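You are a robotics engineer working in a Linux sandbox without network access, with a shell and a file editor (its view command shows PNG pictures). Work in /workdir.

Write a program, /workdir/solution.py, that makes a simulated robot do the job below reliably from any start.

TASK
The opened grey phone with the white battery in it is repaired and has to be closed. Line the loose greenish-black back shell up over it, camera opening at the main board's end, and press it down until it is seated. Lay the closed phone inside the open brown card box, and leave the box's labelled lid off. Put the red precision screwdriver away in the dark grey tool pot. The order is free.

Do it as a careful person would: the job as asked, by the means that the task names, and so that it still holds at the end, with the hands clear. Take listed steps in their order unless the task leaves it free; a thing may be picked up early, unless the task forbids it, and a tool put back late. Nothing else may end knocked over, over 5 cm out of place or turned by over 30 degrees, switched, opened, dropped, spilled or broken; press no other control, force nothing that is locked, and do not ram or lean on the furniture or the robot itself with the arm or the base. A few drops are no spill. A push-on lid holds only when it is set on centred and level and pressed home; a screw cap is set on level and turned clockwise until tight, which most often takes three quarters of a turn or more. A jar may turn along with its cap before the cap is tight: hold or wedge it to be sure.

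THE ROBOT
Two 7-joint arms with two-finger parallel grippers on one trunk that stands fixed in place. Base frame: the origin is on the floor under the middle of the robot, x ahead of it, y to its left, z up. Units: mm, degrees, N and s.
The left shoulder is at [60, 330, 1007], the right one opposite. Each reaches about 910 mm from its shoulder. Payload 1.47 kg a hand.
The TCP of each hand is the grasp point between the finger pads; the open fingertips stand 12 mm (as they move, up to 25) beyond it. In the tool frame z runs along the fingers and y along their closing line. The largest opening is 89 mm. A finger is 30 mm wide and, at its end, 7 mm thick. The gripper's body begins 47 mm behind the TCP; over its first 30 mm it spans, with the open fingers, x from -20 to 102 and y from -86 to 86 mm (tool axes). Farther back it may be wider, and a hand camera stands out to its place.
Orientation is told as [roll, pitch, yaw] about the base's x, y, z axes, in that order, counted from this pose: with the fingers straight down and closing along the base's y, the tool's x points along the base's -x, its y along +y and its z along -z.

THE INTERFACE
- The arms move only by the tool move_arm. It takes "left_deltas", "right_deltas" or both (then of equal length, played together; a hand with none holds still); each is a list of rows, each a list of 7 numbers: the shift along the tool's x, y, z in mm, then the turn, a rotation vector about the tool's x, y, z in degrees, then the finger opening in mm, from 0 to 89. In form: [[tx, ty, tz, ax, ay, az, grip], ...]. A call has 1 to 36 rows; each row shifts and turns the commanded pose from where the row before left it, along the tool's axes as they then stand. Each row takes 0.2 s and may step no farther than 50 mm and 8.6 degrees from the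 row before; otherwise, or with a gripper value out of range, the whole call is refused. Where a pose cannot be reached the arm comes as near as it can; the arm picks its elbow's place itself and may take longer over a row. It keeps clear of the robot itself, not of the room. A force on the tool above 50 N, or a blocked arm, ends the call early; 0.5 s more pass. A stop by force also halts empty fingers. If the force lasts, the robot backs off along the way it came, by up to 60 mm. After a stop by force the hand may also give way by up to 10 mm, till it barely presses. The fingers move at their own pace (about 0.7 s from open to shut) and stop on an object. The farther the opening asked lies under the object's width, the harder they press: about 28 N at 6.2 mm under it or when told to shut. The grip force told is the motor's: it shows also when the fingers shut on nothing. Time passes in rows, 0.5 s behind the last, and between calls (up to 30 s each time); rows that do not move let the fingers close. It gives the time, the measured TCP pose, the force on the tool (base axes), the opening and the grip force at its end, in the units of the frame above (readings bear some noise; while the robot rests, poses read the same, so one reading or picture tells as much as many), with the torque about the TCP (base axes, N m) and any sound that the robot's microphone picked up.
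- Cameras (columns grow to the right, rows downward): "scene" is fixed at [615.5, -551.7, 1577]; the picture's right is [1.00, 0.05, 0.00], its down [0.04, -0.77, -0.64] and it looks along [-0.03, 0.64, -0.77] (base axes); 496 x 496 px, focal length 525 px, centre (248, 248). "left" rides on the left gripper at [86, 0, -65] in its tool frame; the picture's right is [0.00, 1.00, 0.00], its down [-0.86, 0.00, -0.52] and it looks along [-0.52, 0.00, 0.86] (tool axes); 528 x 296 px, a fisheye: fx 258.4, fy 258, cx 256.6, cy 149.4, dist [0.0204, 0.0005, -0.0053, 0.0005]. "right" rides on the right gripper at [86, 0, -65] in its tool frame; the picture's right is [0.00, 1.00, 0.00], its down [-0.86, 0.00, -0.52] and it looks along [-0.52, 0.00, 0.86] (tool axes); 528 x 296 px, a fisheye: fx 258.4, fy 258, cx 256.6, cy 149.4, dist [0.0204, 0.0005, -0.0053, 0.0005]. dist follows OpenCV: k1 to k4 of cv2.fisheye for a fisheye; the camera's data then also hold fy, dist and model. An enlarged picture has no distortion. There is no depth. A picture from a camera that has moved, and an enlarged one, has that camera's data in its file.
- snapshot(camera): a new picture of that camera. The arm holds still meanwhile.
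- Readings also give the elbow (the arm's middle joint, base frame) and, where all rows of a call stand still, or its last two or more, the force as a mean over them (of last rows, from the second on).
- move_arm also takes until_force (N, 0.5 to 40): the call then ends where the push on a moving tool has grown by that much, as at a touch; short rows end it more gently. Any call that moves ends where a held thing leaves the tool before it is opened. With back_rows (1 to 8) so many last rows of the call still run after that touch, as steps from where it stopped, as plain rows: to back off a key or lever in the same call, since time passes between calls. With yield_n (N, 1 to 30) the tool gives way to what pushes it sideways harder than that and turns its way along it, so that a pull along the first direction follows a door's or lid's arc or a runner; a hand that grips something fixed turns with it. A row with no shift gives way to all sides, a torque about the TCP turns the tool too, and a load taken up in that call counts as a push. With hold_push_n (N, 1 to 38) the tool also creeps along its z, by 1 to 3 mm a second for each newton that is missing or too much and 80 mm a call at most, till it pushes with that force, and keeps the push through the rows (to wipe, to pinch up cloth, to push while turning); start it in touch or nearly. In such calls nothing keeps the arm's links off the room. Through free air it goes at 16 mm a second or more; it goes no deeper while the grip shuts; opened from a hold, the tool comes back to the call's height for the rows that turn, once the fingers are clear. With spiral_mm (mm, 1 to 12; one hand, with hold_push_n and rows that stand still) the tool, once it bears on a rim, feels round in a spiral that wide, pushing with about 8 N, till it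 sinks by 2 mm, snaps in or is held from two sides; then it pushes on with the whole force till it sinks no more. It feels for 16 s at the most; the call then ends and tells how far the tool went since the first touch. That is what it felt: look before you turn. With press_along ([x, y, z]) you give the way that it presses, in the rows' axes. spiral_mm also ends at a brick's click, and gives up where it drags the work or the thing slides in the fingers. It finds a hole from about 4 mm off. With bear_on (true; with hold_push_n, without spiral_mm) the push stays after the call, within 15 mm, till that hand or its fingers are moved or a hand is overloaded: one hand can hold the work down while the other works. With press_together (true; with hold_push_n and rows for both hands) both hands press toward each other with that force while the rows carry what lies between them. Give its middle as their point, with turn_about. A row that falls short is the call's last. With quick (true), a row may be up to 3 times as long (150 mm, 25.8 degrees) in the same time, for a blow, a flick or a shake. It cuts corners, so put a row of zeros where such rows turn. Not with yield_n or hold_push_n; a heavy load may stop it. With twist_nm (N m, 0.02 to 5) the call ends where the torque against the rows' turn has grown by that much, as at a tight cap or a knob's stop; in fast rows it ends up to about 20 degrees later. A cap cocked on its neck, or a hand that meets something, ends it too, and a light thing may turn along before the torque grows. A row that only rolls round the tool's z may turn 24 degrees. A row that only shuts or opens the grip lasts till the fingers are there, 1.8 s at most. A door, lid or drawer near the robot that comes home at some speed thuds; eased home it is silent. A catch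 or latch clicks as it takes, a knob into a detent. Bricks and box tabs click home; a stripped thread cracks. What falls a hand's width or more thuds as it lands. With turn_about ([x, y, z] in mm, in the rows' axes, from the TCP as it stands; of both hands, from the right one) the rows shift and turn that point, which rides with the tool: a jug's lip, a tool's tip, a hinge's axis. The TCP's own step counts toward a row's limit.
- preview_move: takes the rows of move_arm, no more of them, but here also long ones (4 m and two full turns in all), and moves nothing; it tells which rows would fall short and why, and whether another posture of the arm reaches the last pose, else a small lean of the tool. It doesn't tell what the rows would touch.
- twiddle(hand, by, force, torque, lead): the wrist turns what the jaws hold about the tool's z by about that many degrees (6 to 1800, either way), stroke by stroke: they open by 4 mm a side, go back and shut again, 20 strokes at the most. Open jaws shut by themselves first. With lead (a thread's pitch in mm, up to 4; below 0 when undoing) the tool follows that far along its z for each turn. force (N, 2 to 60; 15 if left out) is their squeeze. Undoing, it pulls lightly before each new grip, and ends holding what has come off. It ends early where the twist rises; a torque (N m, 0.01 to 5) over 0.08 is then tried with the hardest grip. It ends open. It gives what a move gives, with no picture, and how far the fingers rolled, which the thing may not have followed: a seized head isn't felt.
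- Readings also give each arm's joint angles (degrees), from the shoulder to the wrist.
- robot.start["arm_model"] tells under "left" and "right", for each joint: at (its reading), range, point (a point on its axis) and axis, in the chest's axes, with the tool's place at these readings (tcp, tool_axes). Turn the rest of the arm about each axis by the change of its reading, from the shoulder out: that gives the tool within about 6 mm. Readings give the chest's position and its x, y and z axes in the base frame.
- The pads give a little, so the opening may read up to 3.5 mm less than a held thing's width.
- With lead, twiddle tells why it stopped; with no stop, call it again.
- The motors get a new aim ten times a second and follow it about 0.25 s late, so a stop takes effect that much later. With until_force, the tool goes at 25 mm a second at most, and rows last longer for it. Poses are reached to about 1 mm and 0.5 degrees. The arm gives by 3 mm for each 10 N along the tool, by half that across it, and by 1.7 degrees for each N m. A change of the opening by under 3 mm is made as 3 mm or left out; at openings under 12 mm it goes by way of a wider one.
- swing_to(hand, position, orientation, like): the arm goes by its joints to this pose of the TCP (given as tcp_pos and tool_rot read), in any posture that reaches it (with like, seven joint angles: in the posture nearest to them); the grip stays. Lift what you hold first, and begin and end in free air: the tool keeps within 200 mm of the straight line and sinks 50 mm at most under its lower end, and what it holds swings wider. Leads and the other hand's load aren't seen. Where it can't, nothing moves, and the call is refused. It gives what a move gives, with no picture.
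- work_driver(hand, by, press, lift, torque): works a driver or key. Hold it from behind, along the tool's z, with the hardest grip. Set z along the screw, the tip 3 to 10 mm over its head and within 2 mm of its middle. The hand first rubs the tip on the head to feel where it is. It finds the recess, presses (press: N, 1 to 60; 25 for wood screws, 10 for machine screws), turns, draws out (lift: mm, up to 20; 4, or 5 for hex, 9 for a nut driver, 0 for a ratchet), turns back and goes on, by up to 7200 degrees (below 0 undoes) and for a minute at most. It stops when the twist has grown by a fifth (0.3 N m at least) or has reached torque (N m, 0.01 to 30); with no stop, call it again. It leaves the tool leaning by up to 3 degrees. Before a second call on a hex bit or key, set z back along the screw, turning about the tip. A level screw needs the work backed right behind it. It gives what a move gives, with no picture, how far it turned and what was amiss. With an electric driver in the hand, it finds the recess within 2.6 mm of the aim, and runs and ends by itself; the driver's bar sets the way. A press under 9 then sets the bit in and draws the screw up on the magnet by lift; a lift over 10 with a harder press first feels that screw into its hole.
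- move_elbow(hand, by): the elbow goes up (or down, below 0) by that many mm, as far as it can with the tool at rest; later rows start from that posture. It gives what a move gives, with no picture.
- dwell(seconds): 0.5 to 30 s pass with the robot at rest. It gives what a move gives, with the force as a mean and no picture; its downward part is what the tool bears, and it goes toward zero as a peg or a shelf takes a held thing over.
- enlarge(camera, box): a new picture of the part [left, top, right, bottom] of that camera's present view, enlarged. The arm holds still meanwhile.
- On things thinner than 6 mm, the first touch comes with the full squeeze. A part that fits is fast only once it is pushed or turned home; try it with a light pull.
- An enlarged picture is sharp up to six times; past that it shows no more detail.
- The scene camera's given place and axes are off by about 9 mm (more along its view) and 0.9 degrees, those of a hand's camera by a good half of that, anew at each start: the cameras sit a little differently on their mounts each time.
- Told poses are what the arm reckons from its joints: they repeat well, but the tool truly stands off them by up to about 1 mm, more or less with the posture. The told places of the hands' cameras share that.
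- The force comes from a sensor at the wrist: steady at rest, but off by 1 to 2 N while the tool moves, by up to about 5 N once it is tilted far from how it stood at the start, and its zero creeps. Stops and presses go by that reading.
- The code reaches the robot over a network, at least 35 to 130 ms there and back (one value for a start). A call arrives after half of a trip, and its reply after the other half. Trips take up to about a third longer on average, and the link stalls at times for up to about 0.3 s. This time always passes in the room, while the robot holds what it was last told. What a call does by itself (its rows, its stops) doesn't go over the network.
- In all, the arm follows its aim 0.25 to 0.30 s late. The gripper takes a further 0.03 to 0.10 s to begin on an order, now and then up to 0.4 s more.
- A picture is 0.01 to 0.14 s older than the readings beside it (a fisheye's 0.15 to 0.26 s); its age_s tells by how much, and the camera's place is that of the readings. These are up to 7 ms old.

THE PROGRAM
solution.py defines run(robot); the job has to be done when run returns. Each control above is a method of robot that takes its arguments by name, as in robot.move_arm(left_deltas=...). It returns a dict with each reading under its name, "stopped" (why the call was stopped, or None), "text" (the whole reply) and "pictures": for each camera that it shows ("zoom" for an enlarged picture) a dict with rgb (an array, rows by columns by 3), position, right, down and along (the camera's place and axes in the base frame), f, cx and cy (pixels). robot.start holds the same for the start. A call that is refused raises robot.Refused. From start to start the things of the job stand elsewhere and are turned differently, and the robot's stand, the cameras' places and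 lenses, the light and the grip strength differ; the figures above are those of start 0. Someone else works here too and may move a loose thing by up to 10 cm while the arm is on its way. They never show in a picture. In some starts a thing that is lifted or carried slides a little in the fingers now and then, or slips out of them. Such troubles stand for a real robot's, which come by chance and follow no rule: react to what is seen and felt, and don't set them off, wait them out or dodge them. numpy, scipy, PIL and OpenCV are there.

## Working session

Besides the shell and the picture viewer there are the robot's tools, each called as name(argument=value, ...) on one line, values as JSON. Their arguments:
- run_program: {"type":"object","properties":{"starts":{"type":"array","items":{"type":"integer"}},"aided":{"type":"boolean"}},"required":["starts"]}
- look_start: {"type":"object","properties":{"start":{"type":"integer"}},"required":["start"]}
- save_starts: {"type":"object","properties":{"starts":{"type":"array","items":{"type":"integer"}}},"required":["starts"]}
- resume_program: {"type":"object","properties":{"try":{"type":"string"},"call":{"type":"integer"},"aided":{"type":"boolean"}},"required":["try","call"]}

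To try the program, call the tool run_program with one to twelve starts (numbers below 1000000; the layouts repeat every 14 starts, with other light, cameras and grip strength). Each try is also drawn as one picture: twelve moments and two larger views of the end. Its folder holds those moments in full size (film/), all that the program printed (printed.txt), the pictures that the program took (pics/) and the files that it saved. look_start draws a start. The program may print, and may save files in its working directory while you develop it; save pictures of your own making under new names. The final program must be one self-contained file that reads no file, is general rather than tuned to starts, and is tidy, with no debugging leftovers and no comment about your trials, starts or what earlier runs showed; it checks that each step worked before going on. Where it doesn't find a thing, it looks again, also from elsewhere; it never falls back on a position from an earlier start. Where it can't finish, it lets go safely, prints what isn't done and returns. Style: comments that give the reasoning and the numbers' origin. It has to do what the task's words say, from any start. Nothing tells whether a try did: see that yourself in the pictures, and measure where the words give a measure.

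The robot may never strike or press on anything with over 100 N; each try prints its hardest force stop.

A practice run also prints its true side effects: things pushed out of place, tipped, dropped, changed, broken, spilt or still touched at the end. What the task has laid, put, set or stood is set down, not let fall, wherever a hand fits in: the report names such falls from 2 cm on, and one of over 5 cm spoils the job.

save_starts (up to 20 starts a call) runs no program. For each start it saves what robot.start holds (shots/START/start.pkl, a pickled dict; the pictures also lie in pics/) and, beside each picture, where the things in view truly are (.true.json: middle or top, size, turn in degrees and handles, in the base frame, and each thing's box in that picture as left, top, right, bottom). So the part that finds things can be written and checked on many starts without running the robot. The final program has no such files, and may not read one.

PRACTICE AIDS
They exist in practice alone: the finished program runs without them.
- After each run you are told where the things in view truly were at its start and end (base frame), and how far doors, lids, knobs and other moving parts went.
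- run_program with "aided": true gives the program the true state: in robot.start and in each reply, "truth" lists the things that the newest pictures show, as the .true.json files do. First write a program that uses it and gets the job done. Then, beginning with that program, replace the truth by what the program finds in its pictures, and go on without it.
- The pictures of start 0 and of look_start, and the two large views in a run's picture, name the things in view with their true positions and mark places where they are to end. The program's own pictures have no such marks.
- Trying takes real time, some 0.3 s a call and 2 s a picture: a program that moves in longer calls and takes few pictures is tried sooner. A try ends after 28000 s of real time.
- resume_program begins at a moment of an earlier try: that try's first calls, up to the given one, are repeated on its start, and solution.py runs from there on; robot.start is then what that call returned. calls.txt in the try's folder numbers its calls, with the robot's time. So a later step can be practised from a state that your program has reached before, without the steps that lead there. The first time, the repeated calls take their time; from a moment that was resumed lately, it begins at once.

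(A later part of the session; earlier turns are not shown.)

```bash
cd /workdir && cat parts/4_job.py
```

```text
# ---------------------------------------------------------------- the job

class Grip:
    """How a kind is taken: its width, the openings to come down with and to ask for, and
    grasps (tool poses in its frame) from places (x from middle, tilt, heading), the best first."""

    def __init__(self, width, wide, tight, places, middle=0.0):
        self.width, self.wide, self.tight = width, wide, tight
        self.grasps = [corner_at(middle + x, tilt, heading, width) for x, tilt, heading in places]


def both_ways(places):
    return [place for x, tilt in places for place in ((x, tilt, 0), (-x, tilt, 180))]


GRIPS = {
    # The thin shell gets 4 mm of squeeze (20 N), near its middle, so that it hangs level.
    SHELL: Grip(76.5, 86, 72.5, both_ways([(-8, NADIR), (-25, NADIR), (-8, 15), (-8, 45)])),
    # The phone is held off its middle, so that its far end can dip to the floor of the box,
    # which the fingers can't reach. Its power key lies 24 to 37 mm towards the head, and the
    # fingers cover 13 mm ahead of their corner: from that end, they hold it farther out.
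    CLOSED: Grip(77, 86, 66, [(-26, NADIR, 0), (-26, 42, 0), (53, NADIR, 180), (53, 42, 180)]),
    # The screwdriver, only to be moved on the bench, is held in the middle of its handle.
    DRIVER: Grip(7, 30, 0, both_ways([(-12, 5), (-12, 15), (-5, NADIR)]), HANDLE_MIDDLE)}
# For the pot it is held by its cap, the hand leaning towards the blade with the camera
# behind. Tip down, the hand then points 20 degrees or more below level, camera on top.
CAP_GRASP = corner_at(-52.5, -20, 180, 8)
SKIM = 0.3          # the things are thin, so the fingertips shut just above the bench
LEAST = 2.0         # the least room with which a grasp is still tried
# The phone in the box: its far end on the floor (4 mm up) and 10 mm from the wall. At a dip
# of 12 degrees the bars behind the fingers, which don't fit in, stay just above the rim.
IN_BOX = shift(80, 0, 4) @ turn(pitch=12) @ shift(-78)
LOOKOUTS = ((560, 160), (640, 40), (500, 300))      # x and outward y, 350 mm over the bench
OVER_POT = 95.0     # lifted by this, the screwdriver's tip is 18 mm above the pot's rim
TRIES = 8


def lifted(pose, *heights):
    return np.array([shift(z=height) @ pose for height in heights])


def differ(one, other, distance, angle):
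    """Whether two sightings of a thing lie farther apart than that."""
    return np.linalg.norm((one - other)[:2, 3]) > distance or abs(wrapped(yaw_of(one) - yaw_of(other))) > angle


class Job:
    def __init__(self, robot):
        self.troubles = (Failed, robot.Refused)
        self.room = Room()
        self.seen = self.room.seen
        self.arms = [Arm(robot, name, self.room) for name in ("right", "left")]
        self.working = list(self.arms)
        self.loose = {PHONE, SHELL, DRIVER, BOX, POT}       # what there is to be seen on the bench
        self.missed = set()                                 # what didn't show at its last place
        self.lookouts = itertools.cycle(LOOKOUTS)
        # A shell that didn't snap was laid amiss; so later aims are 1 mm off, each another way.
        self.aims = itertools.cycle([shift(), shift(y=-1), shift(x=1), shift(y=1), shift(x=-1)])

    # ------------------------------------------------ finding things

    def use(self, arm):
        """Take the other arm out of the way: up, back and to its own side."""
        for other in self.working:
            if other is not arm:
                other.travel(tool_pose(420, 440 * other.side, BENCH + 360, 0, 15, 0))
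        self.working = [arm] if arm else []

    def survey(self, *needed):
        """Look from above with each hand, from one place after another, till the needed things
        show. Things in full view score 0.7 or more, look-alikes under 0.6. One that stays
        hidden, as the phone does under its shell, keeps the place where it was last seen."""
        for _ in LOOKOUTS:
            sightings = {kind: [] for kind in self.loose if kind in self.missed or kind not in self.seen}
            if sightings.keys().isdisjoint(needed) and all(arm.calibrated for arm in self.arms):
                return
            x, y = next(self.lookouts)
            for arm in reversed(self.arms):
                self.use(arm)
                arm.grip = OPEN
                arm.travel(tool_pose(x, y * arm.side, BENCH + 350, 0, NADIR, 0))
                if not arm.calibrated:
                    arm.calibrate()
                middle = arm.pose[:2, 3] + [120, 0]
                view = arm.look(place(standing(*middle), [(0, -380, 0), (0, 380, 0)]))
                view.hide(PEDESTAL)
                bottle = view.bottle()
                if bottle is not None:
                    self.room.bottle = bottle
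                for kind, found in sightings.items():
                    found.append(view.find(kind, middle, 340, 0.9, LEANS if kind is CLOSED else ()))
            for kind, found in sightings.items():
                score, pose = max(found, key=first)
                if score > 0.6:
                    self.seen[kind] = pose
                    self.missed.discard(kind)
        missing = [kind.name for kind in needed if kind not in self.seen]
        if missing:
            raise Failed(f"can't find the {' or the '.join(missing)}")

    def look_at(self, arm, kind, border=15):
        """A picture of a thing's last place. What the hand holds is measured in it, then left out."""
        outline = (kind.hull + border * np.sign(kind.hull)) * [1, 1, 0] + [0, 0, kind.level]
        points = place(self.seen[kind], outline)
        if arm.load in (SHELL, CLOSED):
            view = arm.look(np.vstack([points, arm.load_corners()]))
            self.measure_hold(arm, view)
        else:
            view = arm.look(points)
        if arm.load:
            view.hide(arm.load_corners())
        elif kind is BOX and CLOSED in self.seen:
            view.hide(place(self.seen[CLOSED], CLOSED.hull))
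        return view

    def measure_hold(self, arm, view):
        """A flat thing may slide along the fingers, and tips easily about their closing line."""
        fits, pinch = [], shift(-15, 0, fingertip(arm.opening))
        for slide, tip in itertools.product((0, -12, 12), (0, -8, 8, -16, 16, -25, 25)):
            guess = arm.pose @ pinch @ turn(pitch=tip) @ inverse(pinch) @ arm.hold @ shift(slide)
            fits.append(view.fit(arm.load.edges, guess, (6, 2, 4, 2, 8, 2), 4))
            if fits[-1][0] > 0.75:
                break
        support, pose = max(fits, key=first)
        if support < 0.45:
            raise Failed(f"can't make out the {arm.load.name} in the fingers")
        arm.hold = inverse(arm.pose) @ pose

    def measure_swing(self, arm):
        """The screwdriver may swing about its cap; where its red ends tells by how much."""
        view = arm.look(arm.load_corners())
        holds = np.array([arm.hold @ shift(-50, 0, 5) @ turn(pitch=angle) @ shift(50, 0, -5)
                          for angle in range(-14, 21, 2)])
        handle, blade = (view.colour_at("red", place(arm.pose @ holds, corners(np.linspace(*xs, 9), [-1, 0, 1], [4])))
                         for xs in ((-12, 12), (22, 46)))
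        scores = handle.mean(1) - blade.mean(1)
        if scores.max() < 0.45:
            raise Failed("the screwdriver isn't straight in the fingers")
        arm.hold = holds[scores.argmax()]

    def relocate(self, arm, kind, leans=()):
        """See a thing again where it was, else within the 10 cm that someone may have moved
        it. Tells whether it is still about where it was."""
        before = self.seen[kind]
        view, guess = self.look_at(arm, kind), laid_flat(before) if leans else before
        score, pose = view.judge(kind, guess, leans=leans)
        if score < 0.75:        # seen from afar, it may be 10 mm off, and a fit finds it from 4 mm
            guesses = [guess @ shift(*offset) for offset in corners((-7, 0, 7), (-7, 0, 7))]
            score, pose = max((view.judge(kind, guess, leans=leans) for guess in guesses), key=first)
        if score < 0.75:
            wider = self.look_at(arm, kind, 110).find(kind, before[:2, 3], 130, leans=leans)
            score, pose = max((score + 0.03, pose), wider, key=first)
        if score < 0.58:
            self.missed.add(kind)
            raise Failed(f"the {kind.name} is no longer where it was seen")
        self.seen[kind] = pose
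        return not differ(pose, before, 10, 5)

    def confirm(self, arm, kind):
        """Measure a thing once more from close by, where the hand hides much of it. Tells
        whether it has stayed in its place."""
        before = self.seen[kind]
        support, pose = self.look_at(arm, kind, 8).fit(kind.edges, before, (3, 2, 2, 0, 0, 1), 3, 0.15)
        # Seen along its length, only the screwdriver's sides can be relied on: half the score.
        if support < (0.35 if kind is DRIVER else 0.55) or differ(pose, before, 6, 3):
            return False
        self.seen[kind] = pose
        return True

    # ------------------------------------------------ taking things up and setting them down

    def margin_at(self, arm, kind, poses, grasp):
        """The room for a grasp, and for hovering over it, at each of the thing's poses."""
        tools = np.reshape(poses, (-1, 4, 4)) @ grasp
        return np.minimum(arm.margins(tools, GRIPS[kind].wide, [kind]),
                          arm.margins(shift(z=HOVER) @ tools, OPEN, [kind]))

    def take(self, kind, grasps, ease):
        """Pick a thing up with an arm and a grasp that also suit its goal; ease(arm, grasp)
        tells the room there. If none suits both, it is first moved to where one does."""
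        options = [(ease(arm, grasp), arm, grasp) for arm in self.arms for grasp in grasps]
        most = max(options, key=first)[0]
        # The blocks that stand for the hand are some 6 mm too large at their corners.
        if most < -6:
            raise Failed(f"no hand can bring the {kind.name} to its place")
        options = [(arm, grasp) for room, arm, grasp in options if room >= min(most - 1, 5)]
        for _ in range(TRIES):
            # Of grasps with 8 mm of room or more, the one listed first is taken.
            margin, arm, grasp = max(((min(8, *self.margin_at(arm, kind, self.seen[kind], grasp)), arm, grasp)
                                      for arm, grasp in options), key=first)
            if margin < LEAST:
                self.relay(kind, options)
            elif self.pick(arm, kind, grasp):
                return arm
        raise Failed(f"the {kind.name} doesn't lie still within reach")

    def free_spots(self, kind, turns=range(0, 360, 20)):
        """Free places for a thing near its last one, and the way to each (its corners' mean)."""
        here = self.seen[kind]
        steps = np.arange(-150, 151, 30)
        spots = np.array([standing(*here[:2, 3] + (dx, dy), yaw_of(here) + yaw)
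                          for dx, dy, yaw in corners(steps, steps, turns)])
        # Only what lies behind the middle of some thing is known to be bench.
        front = min(pose[0, 3] for pose in self.seen.values())
        outlines = place(spots, wire_frame(kind.hull * [1, 1, 0], 15))
        spots = spots[(self.room.clearance(outlines, [kind]) > 25) & (outlines[..., 0].min(1) >= front)]
        return spots, abs(place(spots, kind.hull) - place(here, kind.hull)).sum(2).mean(1)

    def relay(self, kind, takers):
        """Move a thing to the nearest free spot at which one of the takers can grasp it."""
        here = self.seen[kind]
        spots, ways = self.free_spots(kind)
        taking = np.max([self.margin_at(arm, kind, spots, grasp) for arm, grasp in takers], axis=0)
        # 1 mm of room is worth as much as a way that is 50 mm shorter.
        spots, taking, cost = (values[taking > LEAST] for values in (spots, taking, ways / 50))
        plans = []
        for arm, grasp in itertools.product(self.arms, GRIPS[kind].grasps):
            room = self.margin_at(arm, kind, here, grasp)[0]
            if room > LEAST and len(spots):
                rooms = np.minimum(np.minimum(taking, room + 5), self.margin_at(arm, kind, spots, grasp))
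                best = np.argmax(np.where(rooms > LEAST, rooms - cost, -np.inf))
                if rooms[best] > LEAST:
                    plans.append((rooms[best] - cost[best], arm, grasp, spots[best]))
        if not plans:
            raise Failed(f"no hand can move the {kind.name} to where it can be taken")
        _, arm, grasp, spot = max(plans, key=first)
        if self.pick(arm, kind, grasp):
            self.set_down(arm, spot)

    def pick(self, arm, kind, grasp):
        """Grasp and lift a thing. False if it has been moved, so that the plan is stale."""
        grip = GRIPS[kind]
        self.use(arm)
        arm.grip = OPEN
        arm.travel(shift(z=HOVER) @ self.seen[kind] @ grasp)
        if not self.relocate(arm, kind):
            return False
        arm.set_grip(grip.wide)
        pose, empty = self.seen[kind], arm.force
        arm.touch_down(shift(z=max(BENCH - pose[2, 3], -8)) @ pose @ grasp, 10)
        level = place(arm.pose, np.vstack(finger_blocks(arm.opening)))[:, 2].min()
        # A finger that stops 4 mm above the thing's foot has landed on something.
        if level > max(BENCH, pose[2, 3]) + 4:
            arm.withdraw()
            return False
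        # The fingers grow longer as they shut. A thing that lies on another is gripped at its own height.
        arm.go(shift(z=max(level + SKIM - pose[2, 3], -2.5)) @ pose @ grasp)
        if not self.confirm(arm, kind):
            arm.withdraw()
            return False
        arm.set_grip(grip.tight)
        if abs(arm.opening - grip.width) > 4 or arm.opening < grip.tight + 2:
            shut = arm.opening
            arm.set_grip(grip.wide)
            raise Failed(f"the fingers shut to {shut} mm, not on the {kind.name}")
        # The fingers have centred and squared it; along them it lies as seen.
        along = (grasp @ inverse(arm.pose) @ self.seen[kind])[0, 3]
        arm.load, arm.hold = kind, inverse(grasp) @ shift(along, 0, -SKIM)
        arm.go(shift(z=25) @ arm.pose, 8)
        if kind is not DRIVER:
            self.measure_hold(arm, arm.look(arm.load_corners()))
            if slope_of(arm.pose @ arm.hold) > 6:
                raise Failed(f"the {kind.name} sags in the fingers")
            self.weigh(arm, empty)
        return True

    def weigh(self, arm, empty):
        """Only a seated shell brings the phone along: together they weigh 1.8 N, the shell 0.3 N."""
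        arm.set_grip(arm.grip)
        kind = arm.load
        closed = empty[2] - arm.force[2] > 1.0
        if closed != (kind is CLOSED):
            self.set_down(arm, self.seen[kind])
            self.note_closed(closed)
            raise Failed(f"the shell {'is seated already' if closed else 'came off the phone'}")

    def note_closed(self, closed):
        before, after = ((SHELL, PHONE), (CLOSED,)) if closed else ((CLOSED,), (SHELL, PHONE))
< truncated lines 281-300 >
...side it and that high up, where
        most of the other shows, then from 16 mm up and that far short. goal() gives the
        held thing's aim."""
        def station(back, aside, up):
            tool = goal() @ inverse(arm.hold)
            return shift(*aside * unit(tool[:2, 1]) - back * unit(tool[:2, 0]), up) @ tool

        for _ in range(TRIES):
            # Of the stations with room, the nearest lies on the way. The one behind is worth
            # 60 mm more: from the side, a thing's flank shows and makes it seem too wide.
            stations = np.array([station(100, 0, high), station(0, 120, high), station(0, -120, high)])
            rooms = np.minimum(arm.margins(stations, arm.grip, [arm.load], loaded=True), 3)
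            ways = np.linalg.norm(stations[:, :3, 3] - arm.pose[:3, 3], axis=1)
            arm.travel(stations[np.argmax(100 * rooms - ways + [60, 0, 0])])
            if self.relocate(arm, kind):
                arm.travel(station(short, 0, high))
                touched = arm.play(arm.path([station(short, 0, 16)], 4), until_force=3)["stopped"]
                if not touched and self.confirm(arm, kind):
                    return
                arm.withdraw()
        raise Failed(f"can't line the {arm.load.name} up with the {kind.name}")

    def hover(self, point, height, tilts, opening, short=0):
        """Bring a hand's fingertips that high over a point, or short of it, at the first tilt
        that leaves room. Gives the arm, and its pose when lowered by that height."""
        options = [(arm, shift(*point) @ turn(yaw=arm.radial(shift(*point))) @ corner_at(-short, tilt, 0, opening))
                   for tilt in tilts for arm in self.working + self.arms]
        touchable = [SHELL, PHONE, CLOSED, BOX]
        _, arm, goal = max(((min(8, *arm.margins(lifted(goal, 0, height), opening, touchable)), arm, goal)
                            for arm, goal in options), key=first)
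        self.use(arm)
        arm.set_grip(opening)
        arm.travel(shift(z=height) @ goal)
        return arm, goal

    def shove(self, start, end):
        """Push with shut fingertips, slowly and level, from one point to another."""
        arm, goal = self.hover(start, HOVER, range(0, 57, 8), 0)
        if arm.touch_down(goal, 0) > 3:
            raise Failed("there is no room for a finger beside the phone")
        # The phone slides at 2 N; what takes 10 N is jammed.
        arm.play(arm.path([shift(*end - start) @ goal], 4), until_force=10)
        arm.withdraw()

    def clear_away(self):
        """Put what is held on a free spot, failing that right below, and take the hands away."""
        def put_back(arm):
            if arm.load:
                spots, ways = self.free_spots(arm.load)
                rooms = self.margin_at(arm, arm.load, spots, inverse(arm.hold))
                if np.any(rooms > LEAST):
                    self.set_down(arm, spots[np.argmin(np.where(rooms > LEAST, ways, np.inf))])

        def put_below(arm):
            if arm.load:
                arm.touch_down(shift(z=BENCH - arm.load_corners()[:, 2].min()) @ arm.pose)
                self.let_go(arm, arm.pose @ arm.hold)

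        for arm in self.working:
            for move in (Arm.withdraw, put_back, put_below):
                with contextlib.suppress(*self.troubles):
                    move(arm)
        with contextlib.suppress(*self.troubles):
            self.use(None)

    # ------------------------------------------------ the shell

    def close_phone(self):
        self.survey(PHONE, SHELL)
        arm = self.take(SHELL, GRIPS[SHELL].grasps,
                        lambda arm, grasp: arm.margins(lifted(self.seen[PHONE] @ grasp, 4, HOVER), OPEN, [PHONE]).min())
        self.line_up(arm, PHONE, lambda: self.seen[PHONE], 26, 35)
        # The shell's rim guides it home from 1.5 mm off; it then lies 3.5 mm up.
        arm.touch_down(self.seen[PHONE] @ next(self.aims) @ inverse(arm.hold), 3)
        self.let_go(arm, shift(z=3.5) @ self.seen[PHONE])
        if not self.relocate(arm, SHELL):
            raise Failed("the shell didn't stay on the phone")
        self.press()
        self.note_closed(True)

    def press(self):
        """Press the middle of the shell with shut fingers till its clips snap."""
        # The more upright the hand, the less its wrist gives.
        arm, goal = self.hover((*self.seen[SHELL][:2, 3], BENCH + 10.5), 25, range(8, 57, 4), 0)
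        empty, pushed, snapped = arm.force, np.zeros(3), False
        if abs(arm.touch_down(goal)) > 5:
            raise Failed("the shell isn't felt at its height")
        # A stretched arm also gives sideways, which would drag the phone; so the aim goes down
        # by 2 mm at a time, and aside by 0.5 mm for each N that is felt that way.
        try:
            while not snapped:
                force = arm.force - empty
                if force[2] > 44 or pushed[2] < -60:
                    raise Failed("the shell doesn't snap")
                step = np.clip(0.5 * force * [1, 1, 0], -2, 2) - [0, 0, 2]
                pushed += step
                snapped = "snap" in str(arm.play([shift(*step) @ arm.pose]).get("heard"))
        finally:
            arm.play([shift(*-pushed * share) @ arm.pose for share in (0.25, 0.5, 0.75, 1)])
        arm.go(shift(z=HOVER) @ goal, 15)

    # ------------------------------------------------ the box

    def box_phone(self):
        self.survey(CLOSED, BOX)
        # A finger with its bar needs 20 mm. Nearer to the box than that, the phone has fallen there.
        if self.room.beside(BOX, place(self.seen[CLOSED], wire_frame(CLOSED.hull, 15))).min() > 20:
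            self.lay_phone()
        remedies = [self.sweep_rim, self.push_clear, self.lay_phone]
        while not self.lies_in_box():
            if not remedies:
                raise Failed("the phone doesn't lie in the box")
            remedies.pop(0)()
        del self.seen[CLOSED]
        self.loose -= {CLOSED, BOX}

    def lies_in_box(self):
        """Look down from 150 mm, where the fingers are out of the way. With the phone in the
        box, card shows on all four rims but not in the middle. Else see where the phone is."""
        def warmth(xs, ys, z):
            """Red over blue, which is 0.5 more for card than for the phone, with or without glare."""
            points = place(self.seen[BOX], corners(np.linspace(*xs, 9), np.linspace(*ys, 9), [z]))
            return np.median(view.read(view.log, view.project(points)) @ [1, 0, -1])

        x, y = (self.seen[CLOSED] + self.seen[BOX])[:2, 3] / 2
        arm, _ = self.hover((x, y, BENCH + 150), 0, (NADIR, 40, 50), OPEN, 60)
        if not self.confirm(arm, BOX):
            self.relocate(arm, BOX)
        view = self.look_at(arm, BOX)
        rims = [warmth(*ranges, BOX.level) for side in (-1, 1)
                for ranges in (((-60, 60), [side * 48] * 2), ([side * 90.5] * 2, (-25, 25)))]
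        if min(rims) > warmth((-50, 50), (-20, 20), 12) + 0.28:
            return True
        self.relocate(arm, CLOSED, LEANS)
        return False

    def lay_phone(self):
        def ways(arm, grasp):
            """The room at the box, and the phone's pose in it, for both ways round."""
            forward = turn(yaw=0 if grasp[0, 0] > 0 else 180)
            goals = [self.seen[BOX] @ turn(yaw=yaw) @ IN_BOX @ forward for yaw in (0, 180)]
            return [(arm.margins(lifted(goal @ grasp, 0, 42), 79, [BOX, CLOSED]).min(), goal) for goal in goals]

        def goal():
            return max(ways(arm, inverse(arm.hold)), key=first)[1]

        self.seen[CLOSED] = laid_flat(self.seen[CLOSED])
        arm = self.take(CLOSED, GRIPS[CLOSED].grasps, lambda arm, grasp: max(ways(arm, grasp), key=first)[0])
        self.line_up(arm, BOX, goal, 42, 0)
        aim = goal()
        if arm.touch_down(aim @ inverse(arm.hold)) > 7 or not self.confirm(arm, BOX):
            raise Failed("the phone doesn't go down into the box")
        # The box is 95 mm wide inside and each finger 7 mm thick: they may open to 79 mm.
        arm.release(78.5)
        self.seen[CLOSED] = laid_flat(aim, BENCH + 4)
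        arm.go(shift(z=60) @ arm.pose, 10)

    def sweep_rim(self):
        """Pass a finger 2 mm over each wall that the phone may lean on, towards the side on
        which the phone's middle is. That pushes its raised edge off the rim."""
        box = self.seen[BOX]
        phone = inverse(box) @ self.seen[CLOSED]
        beyond = abs(phone[:2, 3]) - BOX.size[:2] / 2
        for axis in (0, 1):
            side, wall = np.sign(phone[axis, 3]), BOX.size[axis] / 2
            spans = side * place(phone, CLOSED.hull)[:, axis]
            # The finger starts 35 mm off the phone: its own half, and the error of a leaning outline.
            if beyond.max() < 0 and spans.max() > wall:
                stops = spans.max() + 35, wall - 8
            elif 0 <= beyond[axis] == beyond.max():
                stops = spans.min() - 35, wall + 8
            else:
                continue
            points = np.array([[*phone[:2, 3], BENCH - box[2, 3] + BOX.size[2] + 2]] * 2)
            points[:, axis] = side * np.array(stops)
            self.shove(*place(box, points))

    def push_clear(self):
        """Push a phone that lies flat against the box along its length, till the fingers fit round it."""
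        phone = laid_flat(self.seen[CLOSED])
        ways = np.arange(-180, 181, 10)
        spots = np.array([phone @ shift(way) for way in ways])
        rooms = np.max([self.margin_at(arm, CLOSED, spots, grasp)
                        for arm in self.arms for grasp in GRIPS[CLOSED].grasps], axis=0)
        gaps = self.room.clearance(place(spots, wire_frame(CLOSED.hull, 15)), [CLOSED])
        # It may graze the box, and go 25 mm nearer to the bench's edge than any thing's middle is.
        front = min(pose[0, 3] for pose in self.seen.values()) - 25
        ways = ways[(rooms > 6) & (gaps > -8) & (spots[:, 0, 3] > front)]
        if self.room.beside(BOX, phone[None, :3, 3]) < 0 or not len(ways):
            raise Failed("the phone can't be pushed clear of the box")
        way = min(ways, key=abs)
        if way:
            end = -np.sign(way) * CLOSED.size[0] / 2
            self.shove(*place(phone, [(end - np.sign(way) * 30, 0, 1.5), (end + way, 0, 1.5)]))
            self.seen[CLOSED] = phone @ shift(way)

    # ------------------------------------------------ the pot

    def insertion(self, arm, grasp):
        """The room and the tool's pose for the best way to stand the screwdriver in the pot, tip
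        on the floor (3 mm up). Leaning it moves the hand off the bottle or brings it in reach."""
        pot = self.seen[POT]
        # Headings of the hand, leans, ways of leaning, and whether the shaft passes the rim
        # (34 mm above its middle) as far out as it may: 22 mm, 6 mm clear of the wall.
        ways = corners(np.arange(-64, 65, 4), (4, 11, 18, 26), np.arange(-120, 121, 20), (0, 1))
        tools = np.array([standing(*pot[:2, 3], heading + way)
                          @ shift(out * (22 - 34 * np.tan(np.radians(lean))), 0, 3 + 43 * np.cos(np.radians(lean)))
                          @ turn(pitch=lean) @ turn(0, 90, 180 - way) @ shift(-8, 0, -4) @ grasp
                          for heading, lean, way, out in ways])
        # The fingers may meet the rim when the tip still has 12 mm to go.
        rooms = np.min([arm.margins(shift(z=height) @ tools, 16, [DRIVER]) for height in (12, OVER_POT)], axis=0)
        # With room enough, the hand points along the arm and the cap leans away from it.
        best = np.argmax(rooms - abs(ways - [arm.radial(pot), 18, 0, 0]) @ [0.02, 0.05, 0.01, 2])
        return rooms[best], tools[best]

    def stow_driver(self):
        def before(tool):
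            """From right above the pot the fingers hide it; from 90 mm farther back they don't."""
            return shift(*-90 * unit(tool[:2, 2]), OVER_POT) @ tool

        def risk(way):
            """Were the screwdriver to slip over the box, it would lie where no finger fits. A
            row there counts as much as 20 other rows, or as 40 mm nearer to the bench's edge."""
            middles = (np.array(way) @ arm.hold)[:, :3, 3]
            over = (self.room.beside(BOX, middles) < 25).sum() if BOX in self.seen else 0
            return over + len(way) / 20 - middles[:, 0].min() / 40

        self.survey(DRIVER, POT)
        arm = self.take(DRIVER, [CAP_GRASP], lambda arm, grasp: self.insertion(arm, grasp)[0])
        goal = before(self.insertion(arm, inverse(arm.hold))[1])
        arm.travel(goal, min([arm.route(goal), *arm.detours(goal)], key=risk))
        for _ in range(TRIES):
            self.measure_swing(arm)
            if self.relocate(arm, POT):
                break
            arm.travel(before(self.insertion(arm, inverse(arm.hold))[1]))
        else:
            raise Failed("the pot doesn't stand still")
        _, tool = self.insertion(arm, inverse(arm.hold))
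        arm.travel(shift(z=OVER_POT) @ tool)
        if arm.touch_down(tool, 10) > 18:
            raise Failed("the screwdriver doesn't go down into the pot")
        arm.release(16)
        del self.seen[DRIVER]
        arm.withdraw()
        # Its cap hides the handle if it points at the camera, but not from two places.
        lookouts = before(tool) @ np.array([shift(y=aside) for aside in (-80, 80)])
        for lookout in (before(tool), lookouts[arm.margins(lookouts, arm.grip).argmax()]):
            arm.travel(lookout)
            if self.red_in_pot(arm):
                self.loose.remove(DRIVER)
                return
        raise Failed("the screwdriver doesn't show in the pot")

    def red_in_pot(self, arm):
        """Whether 30 square mm of red, a tenth of the handle, show in the pot's mouth."""
        view = self.look_at(arm, POT)
        mouth = corners(range(-31, 32), range(-31, 32), [POT.level])
        mouth = place(self.seen[POT], mouth[np.hypot(*mouth.T[:2]) < 32])
        return (view.colour_at("red", mouth) > 0.5).sum() > 30


def run(robot):
    job = Job(robot)
    # Each step is due as long as its thing lies loose.
    steps = {SHELL: ("close the phone", job.close_phone),
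             CLOSED: ("lay the closed phone in the box", job.box_phone),
             DRIVER: ("put the screwdriver in the pot", job.stow_driver)}
    failures = dict.fromkeys(steps, 0)
    while due := [kind for kind in steps if kind in job.loose and failures[kind] < TRIES]:
        name, step = steps[due[0]]
        try:
            step()
            print(f"Done: {name}.")
        except job.troubles as trouble:
            print(f"Trouble ({name}): {trouble}.")
            failures[due[0]] += 1
            job.clear_away()
    job.clear_away()
    for kind, (name, _) in steps.items():
        if kind in job.loose or kind is CLOSED and SHELL in job.loose:
            print(f"Not done: {name}.")
```

```bash
cd /workdir && sed -n 275,305p parts/4_job.py; cat dev/e11.py; cat dev/devlog.py; ls runs | tail -12
```

```text
            self.set_down(arm, self.seen[kind])
            self.note_closed(closed)
            raise Failed(f"the shell {'is seated already' if closed else 'came off the phone'}")

    def note_closed(self, closed):
        before, after = ((SHELL, PHONE), (CLOSED,)) if closed else ((CLOSED,), (SHELL, PHONE))
        pose = self.seen[before[0]]
        for kind in before:
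            self.seen.pop(kind, None)
        self.seen.update(dict.fromkeys(after, laid_flat(pose)))
        self.loose = self.loose.difference(before).union(after)

    def set_down(self, arm, pose):
        arm.travel(shift(z=25) @ pose @ inverse(arm.hold))
        arm.touch_down(pose @ inverse(arm.hold))
        self.let_go(arm, pose)

    def let_go(self, arm, pose):
        """Open the fingers on a thing that stands at this pose, and lift them clear of it."""
        self.seen[arm.load] = pose
        arm.release(GRIPS[arm.load].wide)
        arm.go(shift(z=HOVER) @ arm.pose, 15)

    def line_up(self, arm, kind, goal, high, short):
        """Bring the held thing over another and measure both in the same pictures, so that
        the camera's errors cancel: from behind or beside it and that high up, where
        most of the other shows, then from 16 mm up and that far short. goal() gives the
        held thing's aim."""
        def station(back, aside, up):
            tool = goal() @ inverse(arm.hold)
            return shift(*aside * unit(tool[:2, 1]) - back * unit(tool[:2, 0]), up) @ tool

# dev experiment: falsify the stored place of things, as if they had been moved since
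_rng=np.random.default_rng()
def _falsify(job,kinds):
    for k in kinds:
        if k in job.seen and not _D.__dict__.get('f'+k.name):
            setattr(_D,'f'+k.name,True)
            a=_rng.uniform(0,7); r=_rng.uniform(50,100); y=_rng.uniform(-25,25)
            job.seen[k]=shift(r*np.cos(a),r*np.sin(a))@job.seen[k]@turn(yaw=y); _log('MOVED',k.name,'%.0f %.0f y%.0f'%(r*np.cos(a),r*np.sin(a),y))
@_wrap(Job,'survey')
def _(orig,self,*needed):
    orig(self,*needed); _falsify(self,needed)


# ======================= development logging (not part of the final program)
import pickle as _pk, time as _tm, traceback as _tb
class _D: n=0; view=None; truth={}; t=0; fits=[]; robot=None
def _f(p): return '(%.1f %.1f %.1f y%.1f t%.0f)'%(*p[:3,3],yaw_of(p),slope_of(p))
_TN={PHONE:'opened grey phone',SHELL:'black back shell',CLOSED:'black back shell',BOX:'brown card job box',DRIVER:'red precision screwdriver',POT:'grey tool pot'}
def _tr(kind):
    t=_D.truth.get(_TN[kind])
    return '' if t is None else ' T%s y%s t%s z%s'%([round(v) for v in t['centre']],t['yaw'],t['tilt'],t['foot_top_z'])
def _log(*a): print('%.0f'%_D.t,*a)
def _flush():
    v=_D.view
    if v is None: return
    im=(255*(v.rgb[...,::-1]/255.)**.7).astype(np.uint8).copy(); im[v.clear<1]=im[v.clear<1]*.75
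    for E,p in v.drawn:
        for u in v.project(place(p,E[:,:3])): cv2.circle(im,tuple(np.round(np.clip(u,-1e3,2e3)*8).astype(int)),6,(0,255,255),-1,cv2.LINE_AA,3)
    cv2.putText(im,str(v.n),(5,22),0,.7,(0,0,255),2)
    cv2.imwrite('v%02d.jpg'%v.n,im); _D.view=None
def _wrap(cls,name):
    def deco(fn):
        orig=getattr(cls,name); setattr(cls,name,lambda self,*a,**k: fn(orig,self,*a,**k))
    return deco
@_wrap(Arm,'picture')
def _(orig,self,box):
    _flush(); v=orig(self,box); pic=_D.reply['pictures']['zoom']; v.rgb=pic['rgb']; _D.n+=1; v.n=_D.n; v.drawn=[]; _D.view=v
    _pk.dump(dict(pic=pic,camera=v.camera,tool=self.pose,opening=self.opening,hold=self.hold,load=self.load and self.load.name,truth=_D.truth,seen={k.name:p for k,p in self.room.seen.items()}),open('v%02d.pkl'%v.n,'wb'))
    return v
_depth=[0]
def _kind(edges): return next((k for k in _TN if k.edges is edges),None)
@_wrap(View,'fit')
def _(orig,self,edges,*a,**k):
    r=orig(self,edges,*a,**k); kind=_kind(edges)
    if not _depth[0] and kind: _log(' v%d fit'%self.n,kind.name,'%.2f'%r[0],_f(r[1]),_tr(kind)); self.drawn.append((edges,r[1]))
    return r
def _quiet(orig,*a,**k):
    _depth[0]+=1
    try: return orig(*a,**k)
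    finally: _depth[0]-=1
for _n in ('judge','find'):
    def _mk(nm):
        @_wrap(View,nm)
        def _(orig,self,kind,*a,**k):
            r=_quiet(orig,self,kind,*a,**k)
            if not _depth[0]:
                x=' ring %.2f/%.2f'%(self.ring_contrast(kind,r[1]),self.ring_contrast(kind,r[1]@turn(yaw=180))) if kind in (SHELL,CLOSED) else ''
                _log(' v%d'%self.n,nm,kind.name,'%.2f c%.2f'%(r[0],self.colours_suit(kind,r[1]))+x,_f(r[1]),_tr(kind)); self.drawn.append((kind.edges,r[1]))
            return r
    _mk(_n)
@_wrap(Job,'measure_hold')
def _(orig,self,arm,view):
    h=arm.hold; best=[0]; f=view.fit
    def fit(*a,**k):
        r=f(*a,**k); best[0]=max(best[0],r[0]); return r
    view.fit=fit
    try: _quiet(orig,self,arm,view)
    finally:
        del view.fit; d=inverse(h)@arm.hold
        _log(' v%d hold'%view.n,'%.2f'%best[0],'d',d[:3,3].round(1),Rotation.from_matrix(d[:3,:3]).as_euler('xyz',degrees=True).round(1),_f(arm.pose@arm.hold),_tr(arm.load)); view.drawn.append((arm.load.edges,arm.pose@arm.hold))
@_wrap(Arm,'calibrate')
def _(orig,self):
    m=self.mount; orig(self); _log('calib',self.name,self.calibrated,(self.mount-m)[:3,3].round(1))
@_wrap(Arm,'play')
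def _(orig,self,poses,*a,**k):
    try: return orig(self,poses,*a,**k)
    finally:
        r=_D.reply
        if (r['stopped'] and 'as much as was asked' not in r['stopped']) or r.get('heard') or (abs(self.force).max()>5 and self.grip>0 or self.force[2]>27):
            _log('  #%d'%_D.calls,self.name[0],'at',self.figures(self.pose).round(1),'F',self.force,'w',self.opening,('touch' if 'as much as was asked' in r['stopped'] else 'STOP '+r['stopped'][:130]) if r['stopped'] else '',r.get('heard') or '')
@_wrap(Job,'pick')
def _(orig,self,arm,kind,grasp):
    _log('PICK',kind.name,arm.name); r=orig(self,arm,kind,grasp); _log('picked',r); return r
@_wrap(Arm,'touch_down')
def _(orig,self,goal,*a):
    r=orig(self,goal,*a); _log('  #%d touch'%_D.calls,'off',(self.figures(self.pose)-self.figures(goal)).round(1),'z %.1f'%self.pose[2,3],'stopped' if _D.reply['stopped'] else 'NO TOUCH'); return r
@_wrap(Arm,'travel')
def _(orig,self,goal,way=None):
    poses=way or self.route(goal); m=self.margins(poses,self.grip,[self.load],loaded=bool(self.load))
    _log(' #%d travel'%_D.calls,self.name[0],self.figures(goal).round(),'n',len(poses),'m %.0f'%m.min(),'top %.0f'%max(p[2,3] for p in poses),'overbox %d'%(self.room.beside(BOX,(np.array(poses)@self.hold)[:,:3,3])<25).sum() if self.load is DRIVER and BOX in self.room.seen else '')
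    try: return orig(self,goal,poses)
    finally:
        if slope_of(goal@DOWN)>46 or abs(_D.reply.get(self.name+'_joint angles',[0]*7)[4])>70: _log('   joints',np.round(_D.reply.get(self.name+'_joint angles',0)))
@_wrap(Arm,'look')
def _(orig,self,points):
    v=orig(self,points); u=v.project(points); out=max((-u).max(),(u-528).max())
    if 3<out and v.focal>130: _log('   v%d uncovered by %.0f px f %.0f'%(v.n,out,v.focal))
    return v
@_wrap(Job,'weigh')
def _(orig,self,arm,empty):
    try: orig(self,arm,empty)
    finally: _log('  weight %.2f'%(empty[2]-arm.force[2]))
@_wrap(Job,'measure_swing')
def _(orig,self,arm):
    h=arm.hold; orig(self,arm); _log('  swing %.0f'%apart(h,arm.hold)[1])
@_wrap(Job,'red_in_pot')
def _(orig,self,arm):
    r=orig(self,arm); _log('  red',r); return r
@_wrap(Arm,'set_grip')
def _(orig,self,opening):
    orig(self,opening)
    if opening in (0,66,72.5) and not self.load: _log('  #%d grip'%_D.calls,self.opening,'tips z %.1f'%place(self.pose,np.vstack(finger_blocks(self.opening)))[:,2].min(),'Fz %.1f'%self.force[2])
class _Robot:
    def __init__(s,r): s.r=r; s.start=r.start; s.Refused=r.Refused; _D.calls=0
    def __getattr__(s,n):
        def call(**k):
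            r=getattr(s.r,n)(**k); _D.reply=r; _D.calls+=1; _D.t=r.get('time',_D.t)
            if n=='enlarge' and 'truth' in r: _D.truth={t['name']:t for t in r['truth'] if 'centre' in t}
            return r
        return call
_run=run
def run(robot):
    import contextlib, io
    np.set_printoptions(suppress=True,linewidth=200); buf=io.StringIO(); t=_tm.time()
    try:
        with contextlib.redirect_stdout(buf): _run(_Robot(robot))
    except Exception: buf.write(_tb.format_exc()); print('CRASH',_tb.format_exc()[-400:])
    _flush(); open('log.txt','w').write(buf.getvalue())
    print(' '.join(l[:90] for l in buf.getvalue().split('\n') if l.startswith(('Trouble','Not','Done'))),'| %d pics %.0f s real'%(_D.n,_tm.time()-t))
022_start47
022_start48
022_start50
022_start52
023_start57
023_start58
023_start59
023_start61
023_start64
023_start65
023_start66
023_start68
```

```bash
cd /workdir && grep -h -E "(judge|find) (back shell|closed phone)" runs/02[1-3]_*/log.txt | awk '{print $4,$5,$6,$7,$9}' | python3 -c "
import sys,numpy as np
rows=[l.split() for l in sys.stdin]
a=np.array([[float(r[2]),float(r[3][1:]),float(r[4].split('/')[0])] for r in rows])
g=a[a[:,0]>.58]
print(len(g)); print(np.percentile(g[:,1],[0,1,2,5,10,50])); print(np.percentile(g[:,2],[0,1,2,5,10,50]))
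print(g[np.argsort(g[:,1])[:14]]); print(g[np.argsort(g[:,2])[:20]])
"; grep -n -E "pot|MOVED|Trouble|travel" runs/023_start65/log.txt | grep -v judge | tail -32
```

```text
189
[0.32   0.32   0.3732 0.448  0.54   0.85  ]
[0.   0.   0.   0.   0.   0.45]
[[0.63 0.32 0.04]
 [0.59 0.32 0.03]
 [0.63 0.32 0.  ]
 [0.63 0.32 0.  ]
 [0.65 0.39 0.07]
 [0.81 0.39 0.02]
 [0.61 0.39 0.  ]
 [0.84 0.39 0.  ]
 [0.81 0.43 0.1 ]
 [0.81 0.44 0.11]
 [0.75 0.46 0.1 ]
 [0.86 0.46 0.1 ]
 [0.66 0.48 0.05]
 [0.81 0.5  0.12]]
[[0.73 0.8  0.  ]
 [0.61 0.81 0.  ]
 [0.67 0.96 0.  ]
 [0.59 0.85 0.  ]
 [0.7  0.85 0.  ]
 [0.59 0.8  0.  ]
 [0.63 0.83 0.  ]
 [0.71 0.8  0.  ]
 [0.64 0.78 0.  ]
 [0.7  0.74 0.  ]
 [0.71 0.81 0.  ]
 [0.73 0.83 0.  ]
 [0.62 0.79 0.  ]
 [0.71 0.78 0.  ]
 [0.83 0.95 0.  ]
 [0.81 0.99 0.  ]
 [0.67 0.97 0.  ]
 [0.78 0.81 0.  ]
 [0.77 0.66 0.  ]
 [0.77 0.96 0.  ]]
23:Trouble (close the phone): no hand can bring the back shell to its place.
24:Trouble (close the phone): no hand can bring the back shell to its place.
25:Trouble (close the phone): no hand can bring the back shell to its place.
26:Trouble (close the phone): no hand can bring the back shell to its place.
27:Trouble (close the phone): no hand can bring the back shell to its place.
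28:56 MOVED screwdriver 95 12 y-19
29:56 MOVED pot 51 -19 y2
31:56  #10 travel r [ 733. -125.  823.   -0.   15.   75.] n 14 m 15 top 1088 
43:Trouble (put the screwdriver in the pot): the screwdriver is no longer where it was seen.
44:65  #14 travel r [ 420. -440. 1110.   -0.   15.   -0.] n 14 m 15 top 1110 
45:69  #15 travel l [ 640.   40. 1100.   -0.   31.    0.] n 12 m 15 top 1110 
47:73  #17 travel l [ 420.  440. 1110.   -0.   15.    0.] n 12 m 15 top 1110 
48:85  #18 travel r [ 640.  -40. 1100.   -0.   31.   -0.] n 12 m 15 top 1109 
51:89  #20 travel r [ 644. -133.  821.   -0.    5.   94.] n 16 m 15 top 1083 
57:115  #29 travel r [ 691. -119.  801.   -0.    5.   -6.] n 13 m 15 top 801 overbox 0
60:126  #34 travel r [ 420. -440. 1110.   -0.   15.   -0.] n 13 m 15 top 1110 
61:130  #35 travel l [ 657. -116.  823.   -0.  -20. -186.] n 28 m 15 top 1101 
77:152  #45 travel l [846. 204. 942.  34.  73. -64.] n 45 m 4 top 942 overbox 0
90:164  v16 find pot 0.71 c0.95 (1041.1 119.3 749.8 y0.0 t0)  T[918, 175, 790] y-92.0 t0 z[750.0, 830.0]
91:164  #50 travel l [919. 169. 938.  51.  70. -84.] n 5 m -1 top 941 overbox 0
104:168  v19 find pot 0.73 c0.67 (1155.6 169.9 749.7 y0.0 t0)  T[918, 175, 790] y-92.0 t0 z[750.0, 830.0]
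105:168  #54 travel l [1030.  211.  938.   51.   70.  -80.] n 5 m -74 top 938 overbox 0
107:Trouble (put the screwdriver in the pot): the left arm fell short.
108:172  #56 travel l [ 656. -115.  804.   -0.  -22. -186.] n 56 m -24 top 938 overbox 12
110:193  #62 travel l [ 420.  440. 1110.   -0.   15.    0.] n 28 m 15 top 1110 
111:Trouble (put the screwdriver in the pot): no hand can bring the screwdriver to its place.
112:Trouble (put the screwdriver in the pot): no hand can bring the screwdriver to its place.
113:Trouble (put the screwdriver in the pot): no hand can bring the screwdriver to its place.
114:Trouble (put the screwdriver in the pot): no hand can bring the screwdriver to its place.
115:Trouble (put the screwdriver in the pot): no hand can bring the screwdriver to its place.
116:Trouble (put the screwdriver in the pot): no hand can bring the screwdriver to its place.
119:Not done: put the screwdriver in the pot.
```

```bash
cd /workdir && sed -n 76,108p runs/023_start65/log.txt; cat dev/mont.py; ls runs/023_start65/
```

```text
152 picked True
152  #45 travel l [846. 204. 942.  34.  73. -64.] n 45 m 4 top 942 overbox 0
164    joints [-34.  71.  64.  90. -10. -19. -64.]
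164   swing 2
164  v15 judge pot 0.00 c0.00 (969.9 158.0 751.4 y2.3 t0)  T[918, 175, 790] y-92.0 t0 z[750.0, 830.0]
164  v15 judge pot 0.01 c0.00 (961.7 151.4 751.1 y2.3 t0)  T[918, 175, 790] y-92.0 t0 z[750.0, 830.0]
164  v15 judge pot 0.01 c0.00 (961.6 157.0 750.5 y2.3 t0)  T[918, 175, 790] y-92.0 t0 z[750.0, 830.0]
164  v15 judge pot 0.00 c0.00 (961.0 165.5 750.8 y2.3 t0)  T[918, 175, 790] y-92.0 t0 z[750.0, 830.0]
164  v15 judge pot 0.01 c0.02 (968.7 151.3 750.9 y2.3 t0)  T[918, 175, 790] y-92.0 t0 z[750.0, 830.0]
164  v15 judge pot 0.00 c0.00 (969.9 158.0 751.4 y2.3 t0)  T[918, 175, 790] y-92.0 t0 z[750.0, 830.0]
164  v15 judge pot 0.00 c0.00 (967.4 166.2 750.9 y2.3 t0)  T[918, 175, 790] y-92.0 t0 z[750.0, 830.0]
164  v15 judge pot 0.01 c0.03 (974.9 152.0 751.2 y2.3 t0)  T[918, 175, 790] y-92.0 t0 z[750.0, 830.0]
164  v15 judge pot 0.01 c0.00 (975.2 157.7 751.9 y2.3 t0)  T[918, 175, 790] y-92.0 t0 z[750.0, 830.0]
164  v15 judge pot 0.00 c0.00 (974.3 166.0 751.0 y2.3 t0)  T[918, 175, 790] y-92.0 t0 z[750.0, 830.0]
164  v16 find pot 0.71 c0.95 (1041.1 119.3 749.8 y0.0 t0)  T[918, 175, 790] y-92.0 t0 z[750.0, 830.0]
164  #50 travel l [919. 169. 938.  51.  70. -84.] n 5 m -1 top 941 overbox 0
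168    joints [-19.  85.  70.  57. -18.  -4. -72.]
168   swing 0
168  v18 judge pot 0.34 c0.60 (1040.4 119.4 749.1 y0.0 t0)  T[918, 175, 790] y-92.0 t0 z[750.0, 830.0]
168  v18 judge pot 0.44 c0.71 (1034.6 110.1 748.2 y0.0 t0)  T[918, 175, 790] y-92.0 t0 z[750.0, 830.0]
168  v18 judge pot 0.40 c0.61 (1033.4 120.2 749.2 y0.0 t0)  T[918, 175, 790] y-92.0 t0 z[750.0, 830.0]
168  v18 judge pot 0.37 c0.70 (1033.0 127.2 749.9 y0.0 t0)  T[918, 175, 790] y-92.0 t0 z[750.0, 830.0]
168  v18 judge pot 0.37 c0.69 (1041.9 111.5 748.7 y0.0 t0)  T[918, 175, 790] y-92.0 t0 z[750.0, 830.0]
168  v18 judge pot 0.34 c0.60 (1040.4 119.4 749.1 y0.0 t0)  T[918, 175, 790] y-92.0 t0 z[750.0, 830.0]
168  v18 judge pot 0.26 c0.68 (1040.8 126.0 750.7 y0.0 t0)  T[918, 175, 790] y-92.0 t0 z[750.0, 830.0]
168  v18 judge pot 0.39 c0.72 (1048.8 112.3 750.7 y0.0 t0)  T[918, 175, 790] y-92.0 t0 z[750.0, 830.0]
168  v18 judge pot 0.40 c0.74 (1050.8 117.0 750.4 y0.0 t0)  T[918, 175, 790] y-92.0 t0 z[750.0, 830.0]
168  v18 judge pot 0.30 c0.62 (1049.5 126.5 748.9 y0.0 t0)  T[918, 175, 790] y-92.0 t0 z[750.0, 830.0]
168  v19 find pot 0.73 c0.67 (1155.6 169.9 749.7 y0.0 t0)  T[918, 175, 790] y-92.0 t0 z[750.0, 830.0]
168  #54 travel l [1030.  211.  938.   51.   70.  -80.] n 5 m -74 top 938 overbox 0
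171    joints [ -2.  91.  72.  23.  -9.  11. -82.]
Trouble (put the screwdriver in the pot): the left arm fell short.
172  #56 travel l [ 656. -115.  804.   -0.  -22. -186.] n 56 m -24 top 938 overbox 12
import sys, cv2, numpy as np
def mont(files, out, cols=3, h=None):
    ims=[cv2.imread(f) if isinstance(f,str) else f for f in files]
    if h: ims=[cv2.resize(i,(int(i.shape[1]*h/i.shape[0]),h),interpolation=cv2.INTER_AREA) for i in ims]
    H=max(i.shape[0] for i in ims); W=max(i.shape[1] for i in ims)
    rows=(len(ims)+cols-1)//cols
    M=np.zeros((rows*H,cols*W,3),np.uint8)
    for k,i in enumerate(ims): M[k//cols*H:k//cols*H+i.shape[0],k%cols*W:k%cols*W+i.shape[1]]=i
    cv2.imwrite(out,M)
if __name__=='__main__': mont(sys.argv[3:], sys.argv[1], int(sys.argv[2]))
calls.txt
film
film.png
log.txt
pics
printed.txt
solution.py
v01.jpg
v01.pkl
v02.jpg
v02.pkl
v03.jpg
v03.pkl
v04.jpg
v04.pkl
v05.jpg
v05.pkl
v06.jpg
v06.pkl
v07.jpg
v07.pkl
v08.jpg
v08.pkl
v09.jpg
v09.pkl
v10.jpg
v10.pkl
v11.jpg
v11.pkl
v12.jpg
v12.pkl
v13.jpg
v13.pkl
v14.jpg
v14.pkl
v15.jpg
v15.pkl
v16.jpg
v16.pkl
v17.jpg
v17.pkl
v18.jpg
v18.pkl
v19.jpg
v19.pkl
```

```bash
cd /workdir && python3 dev/mont.py /tmp/m.png 3 runs/023_start65/v15.jpg runs/023_start65/v16.jpg runs/023_start65/v19.jpg
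```

```text
(no output)
```

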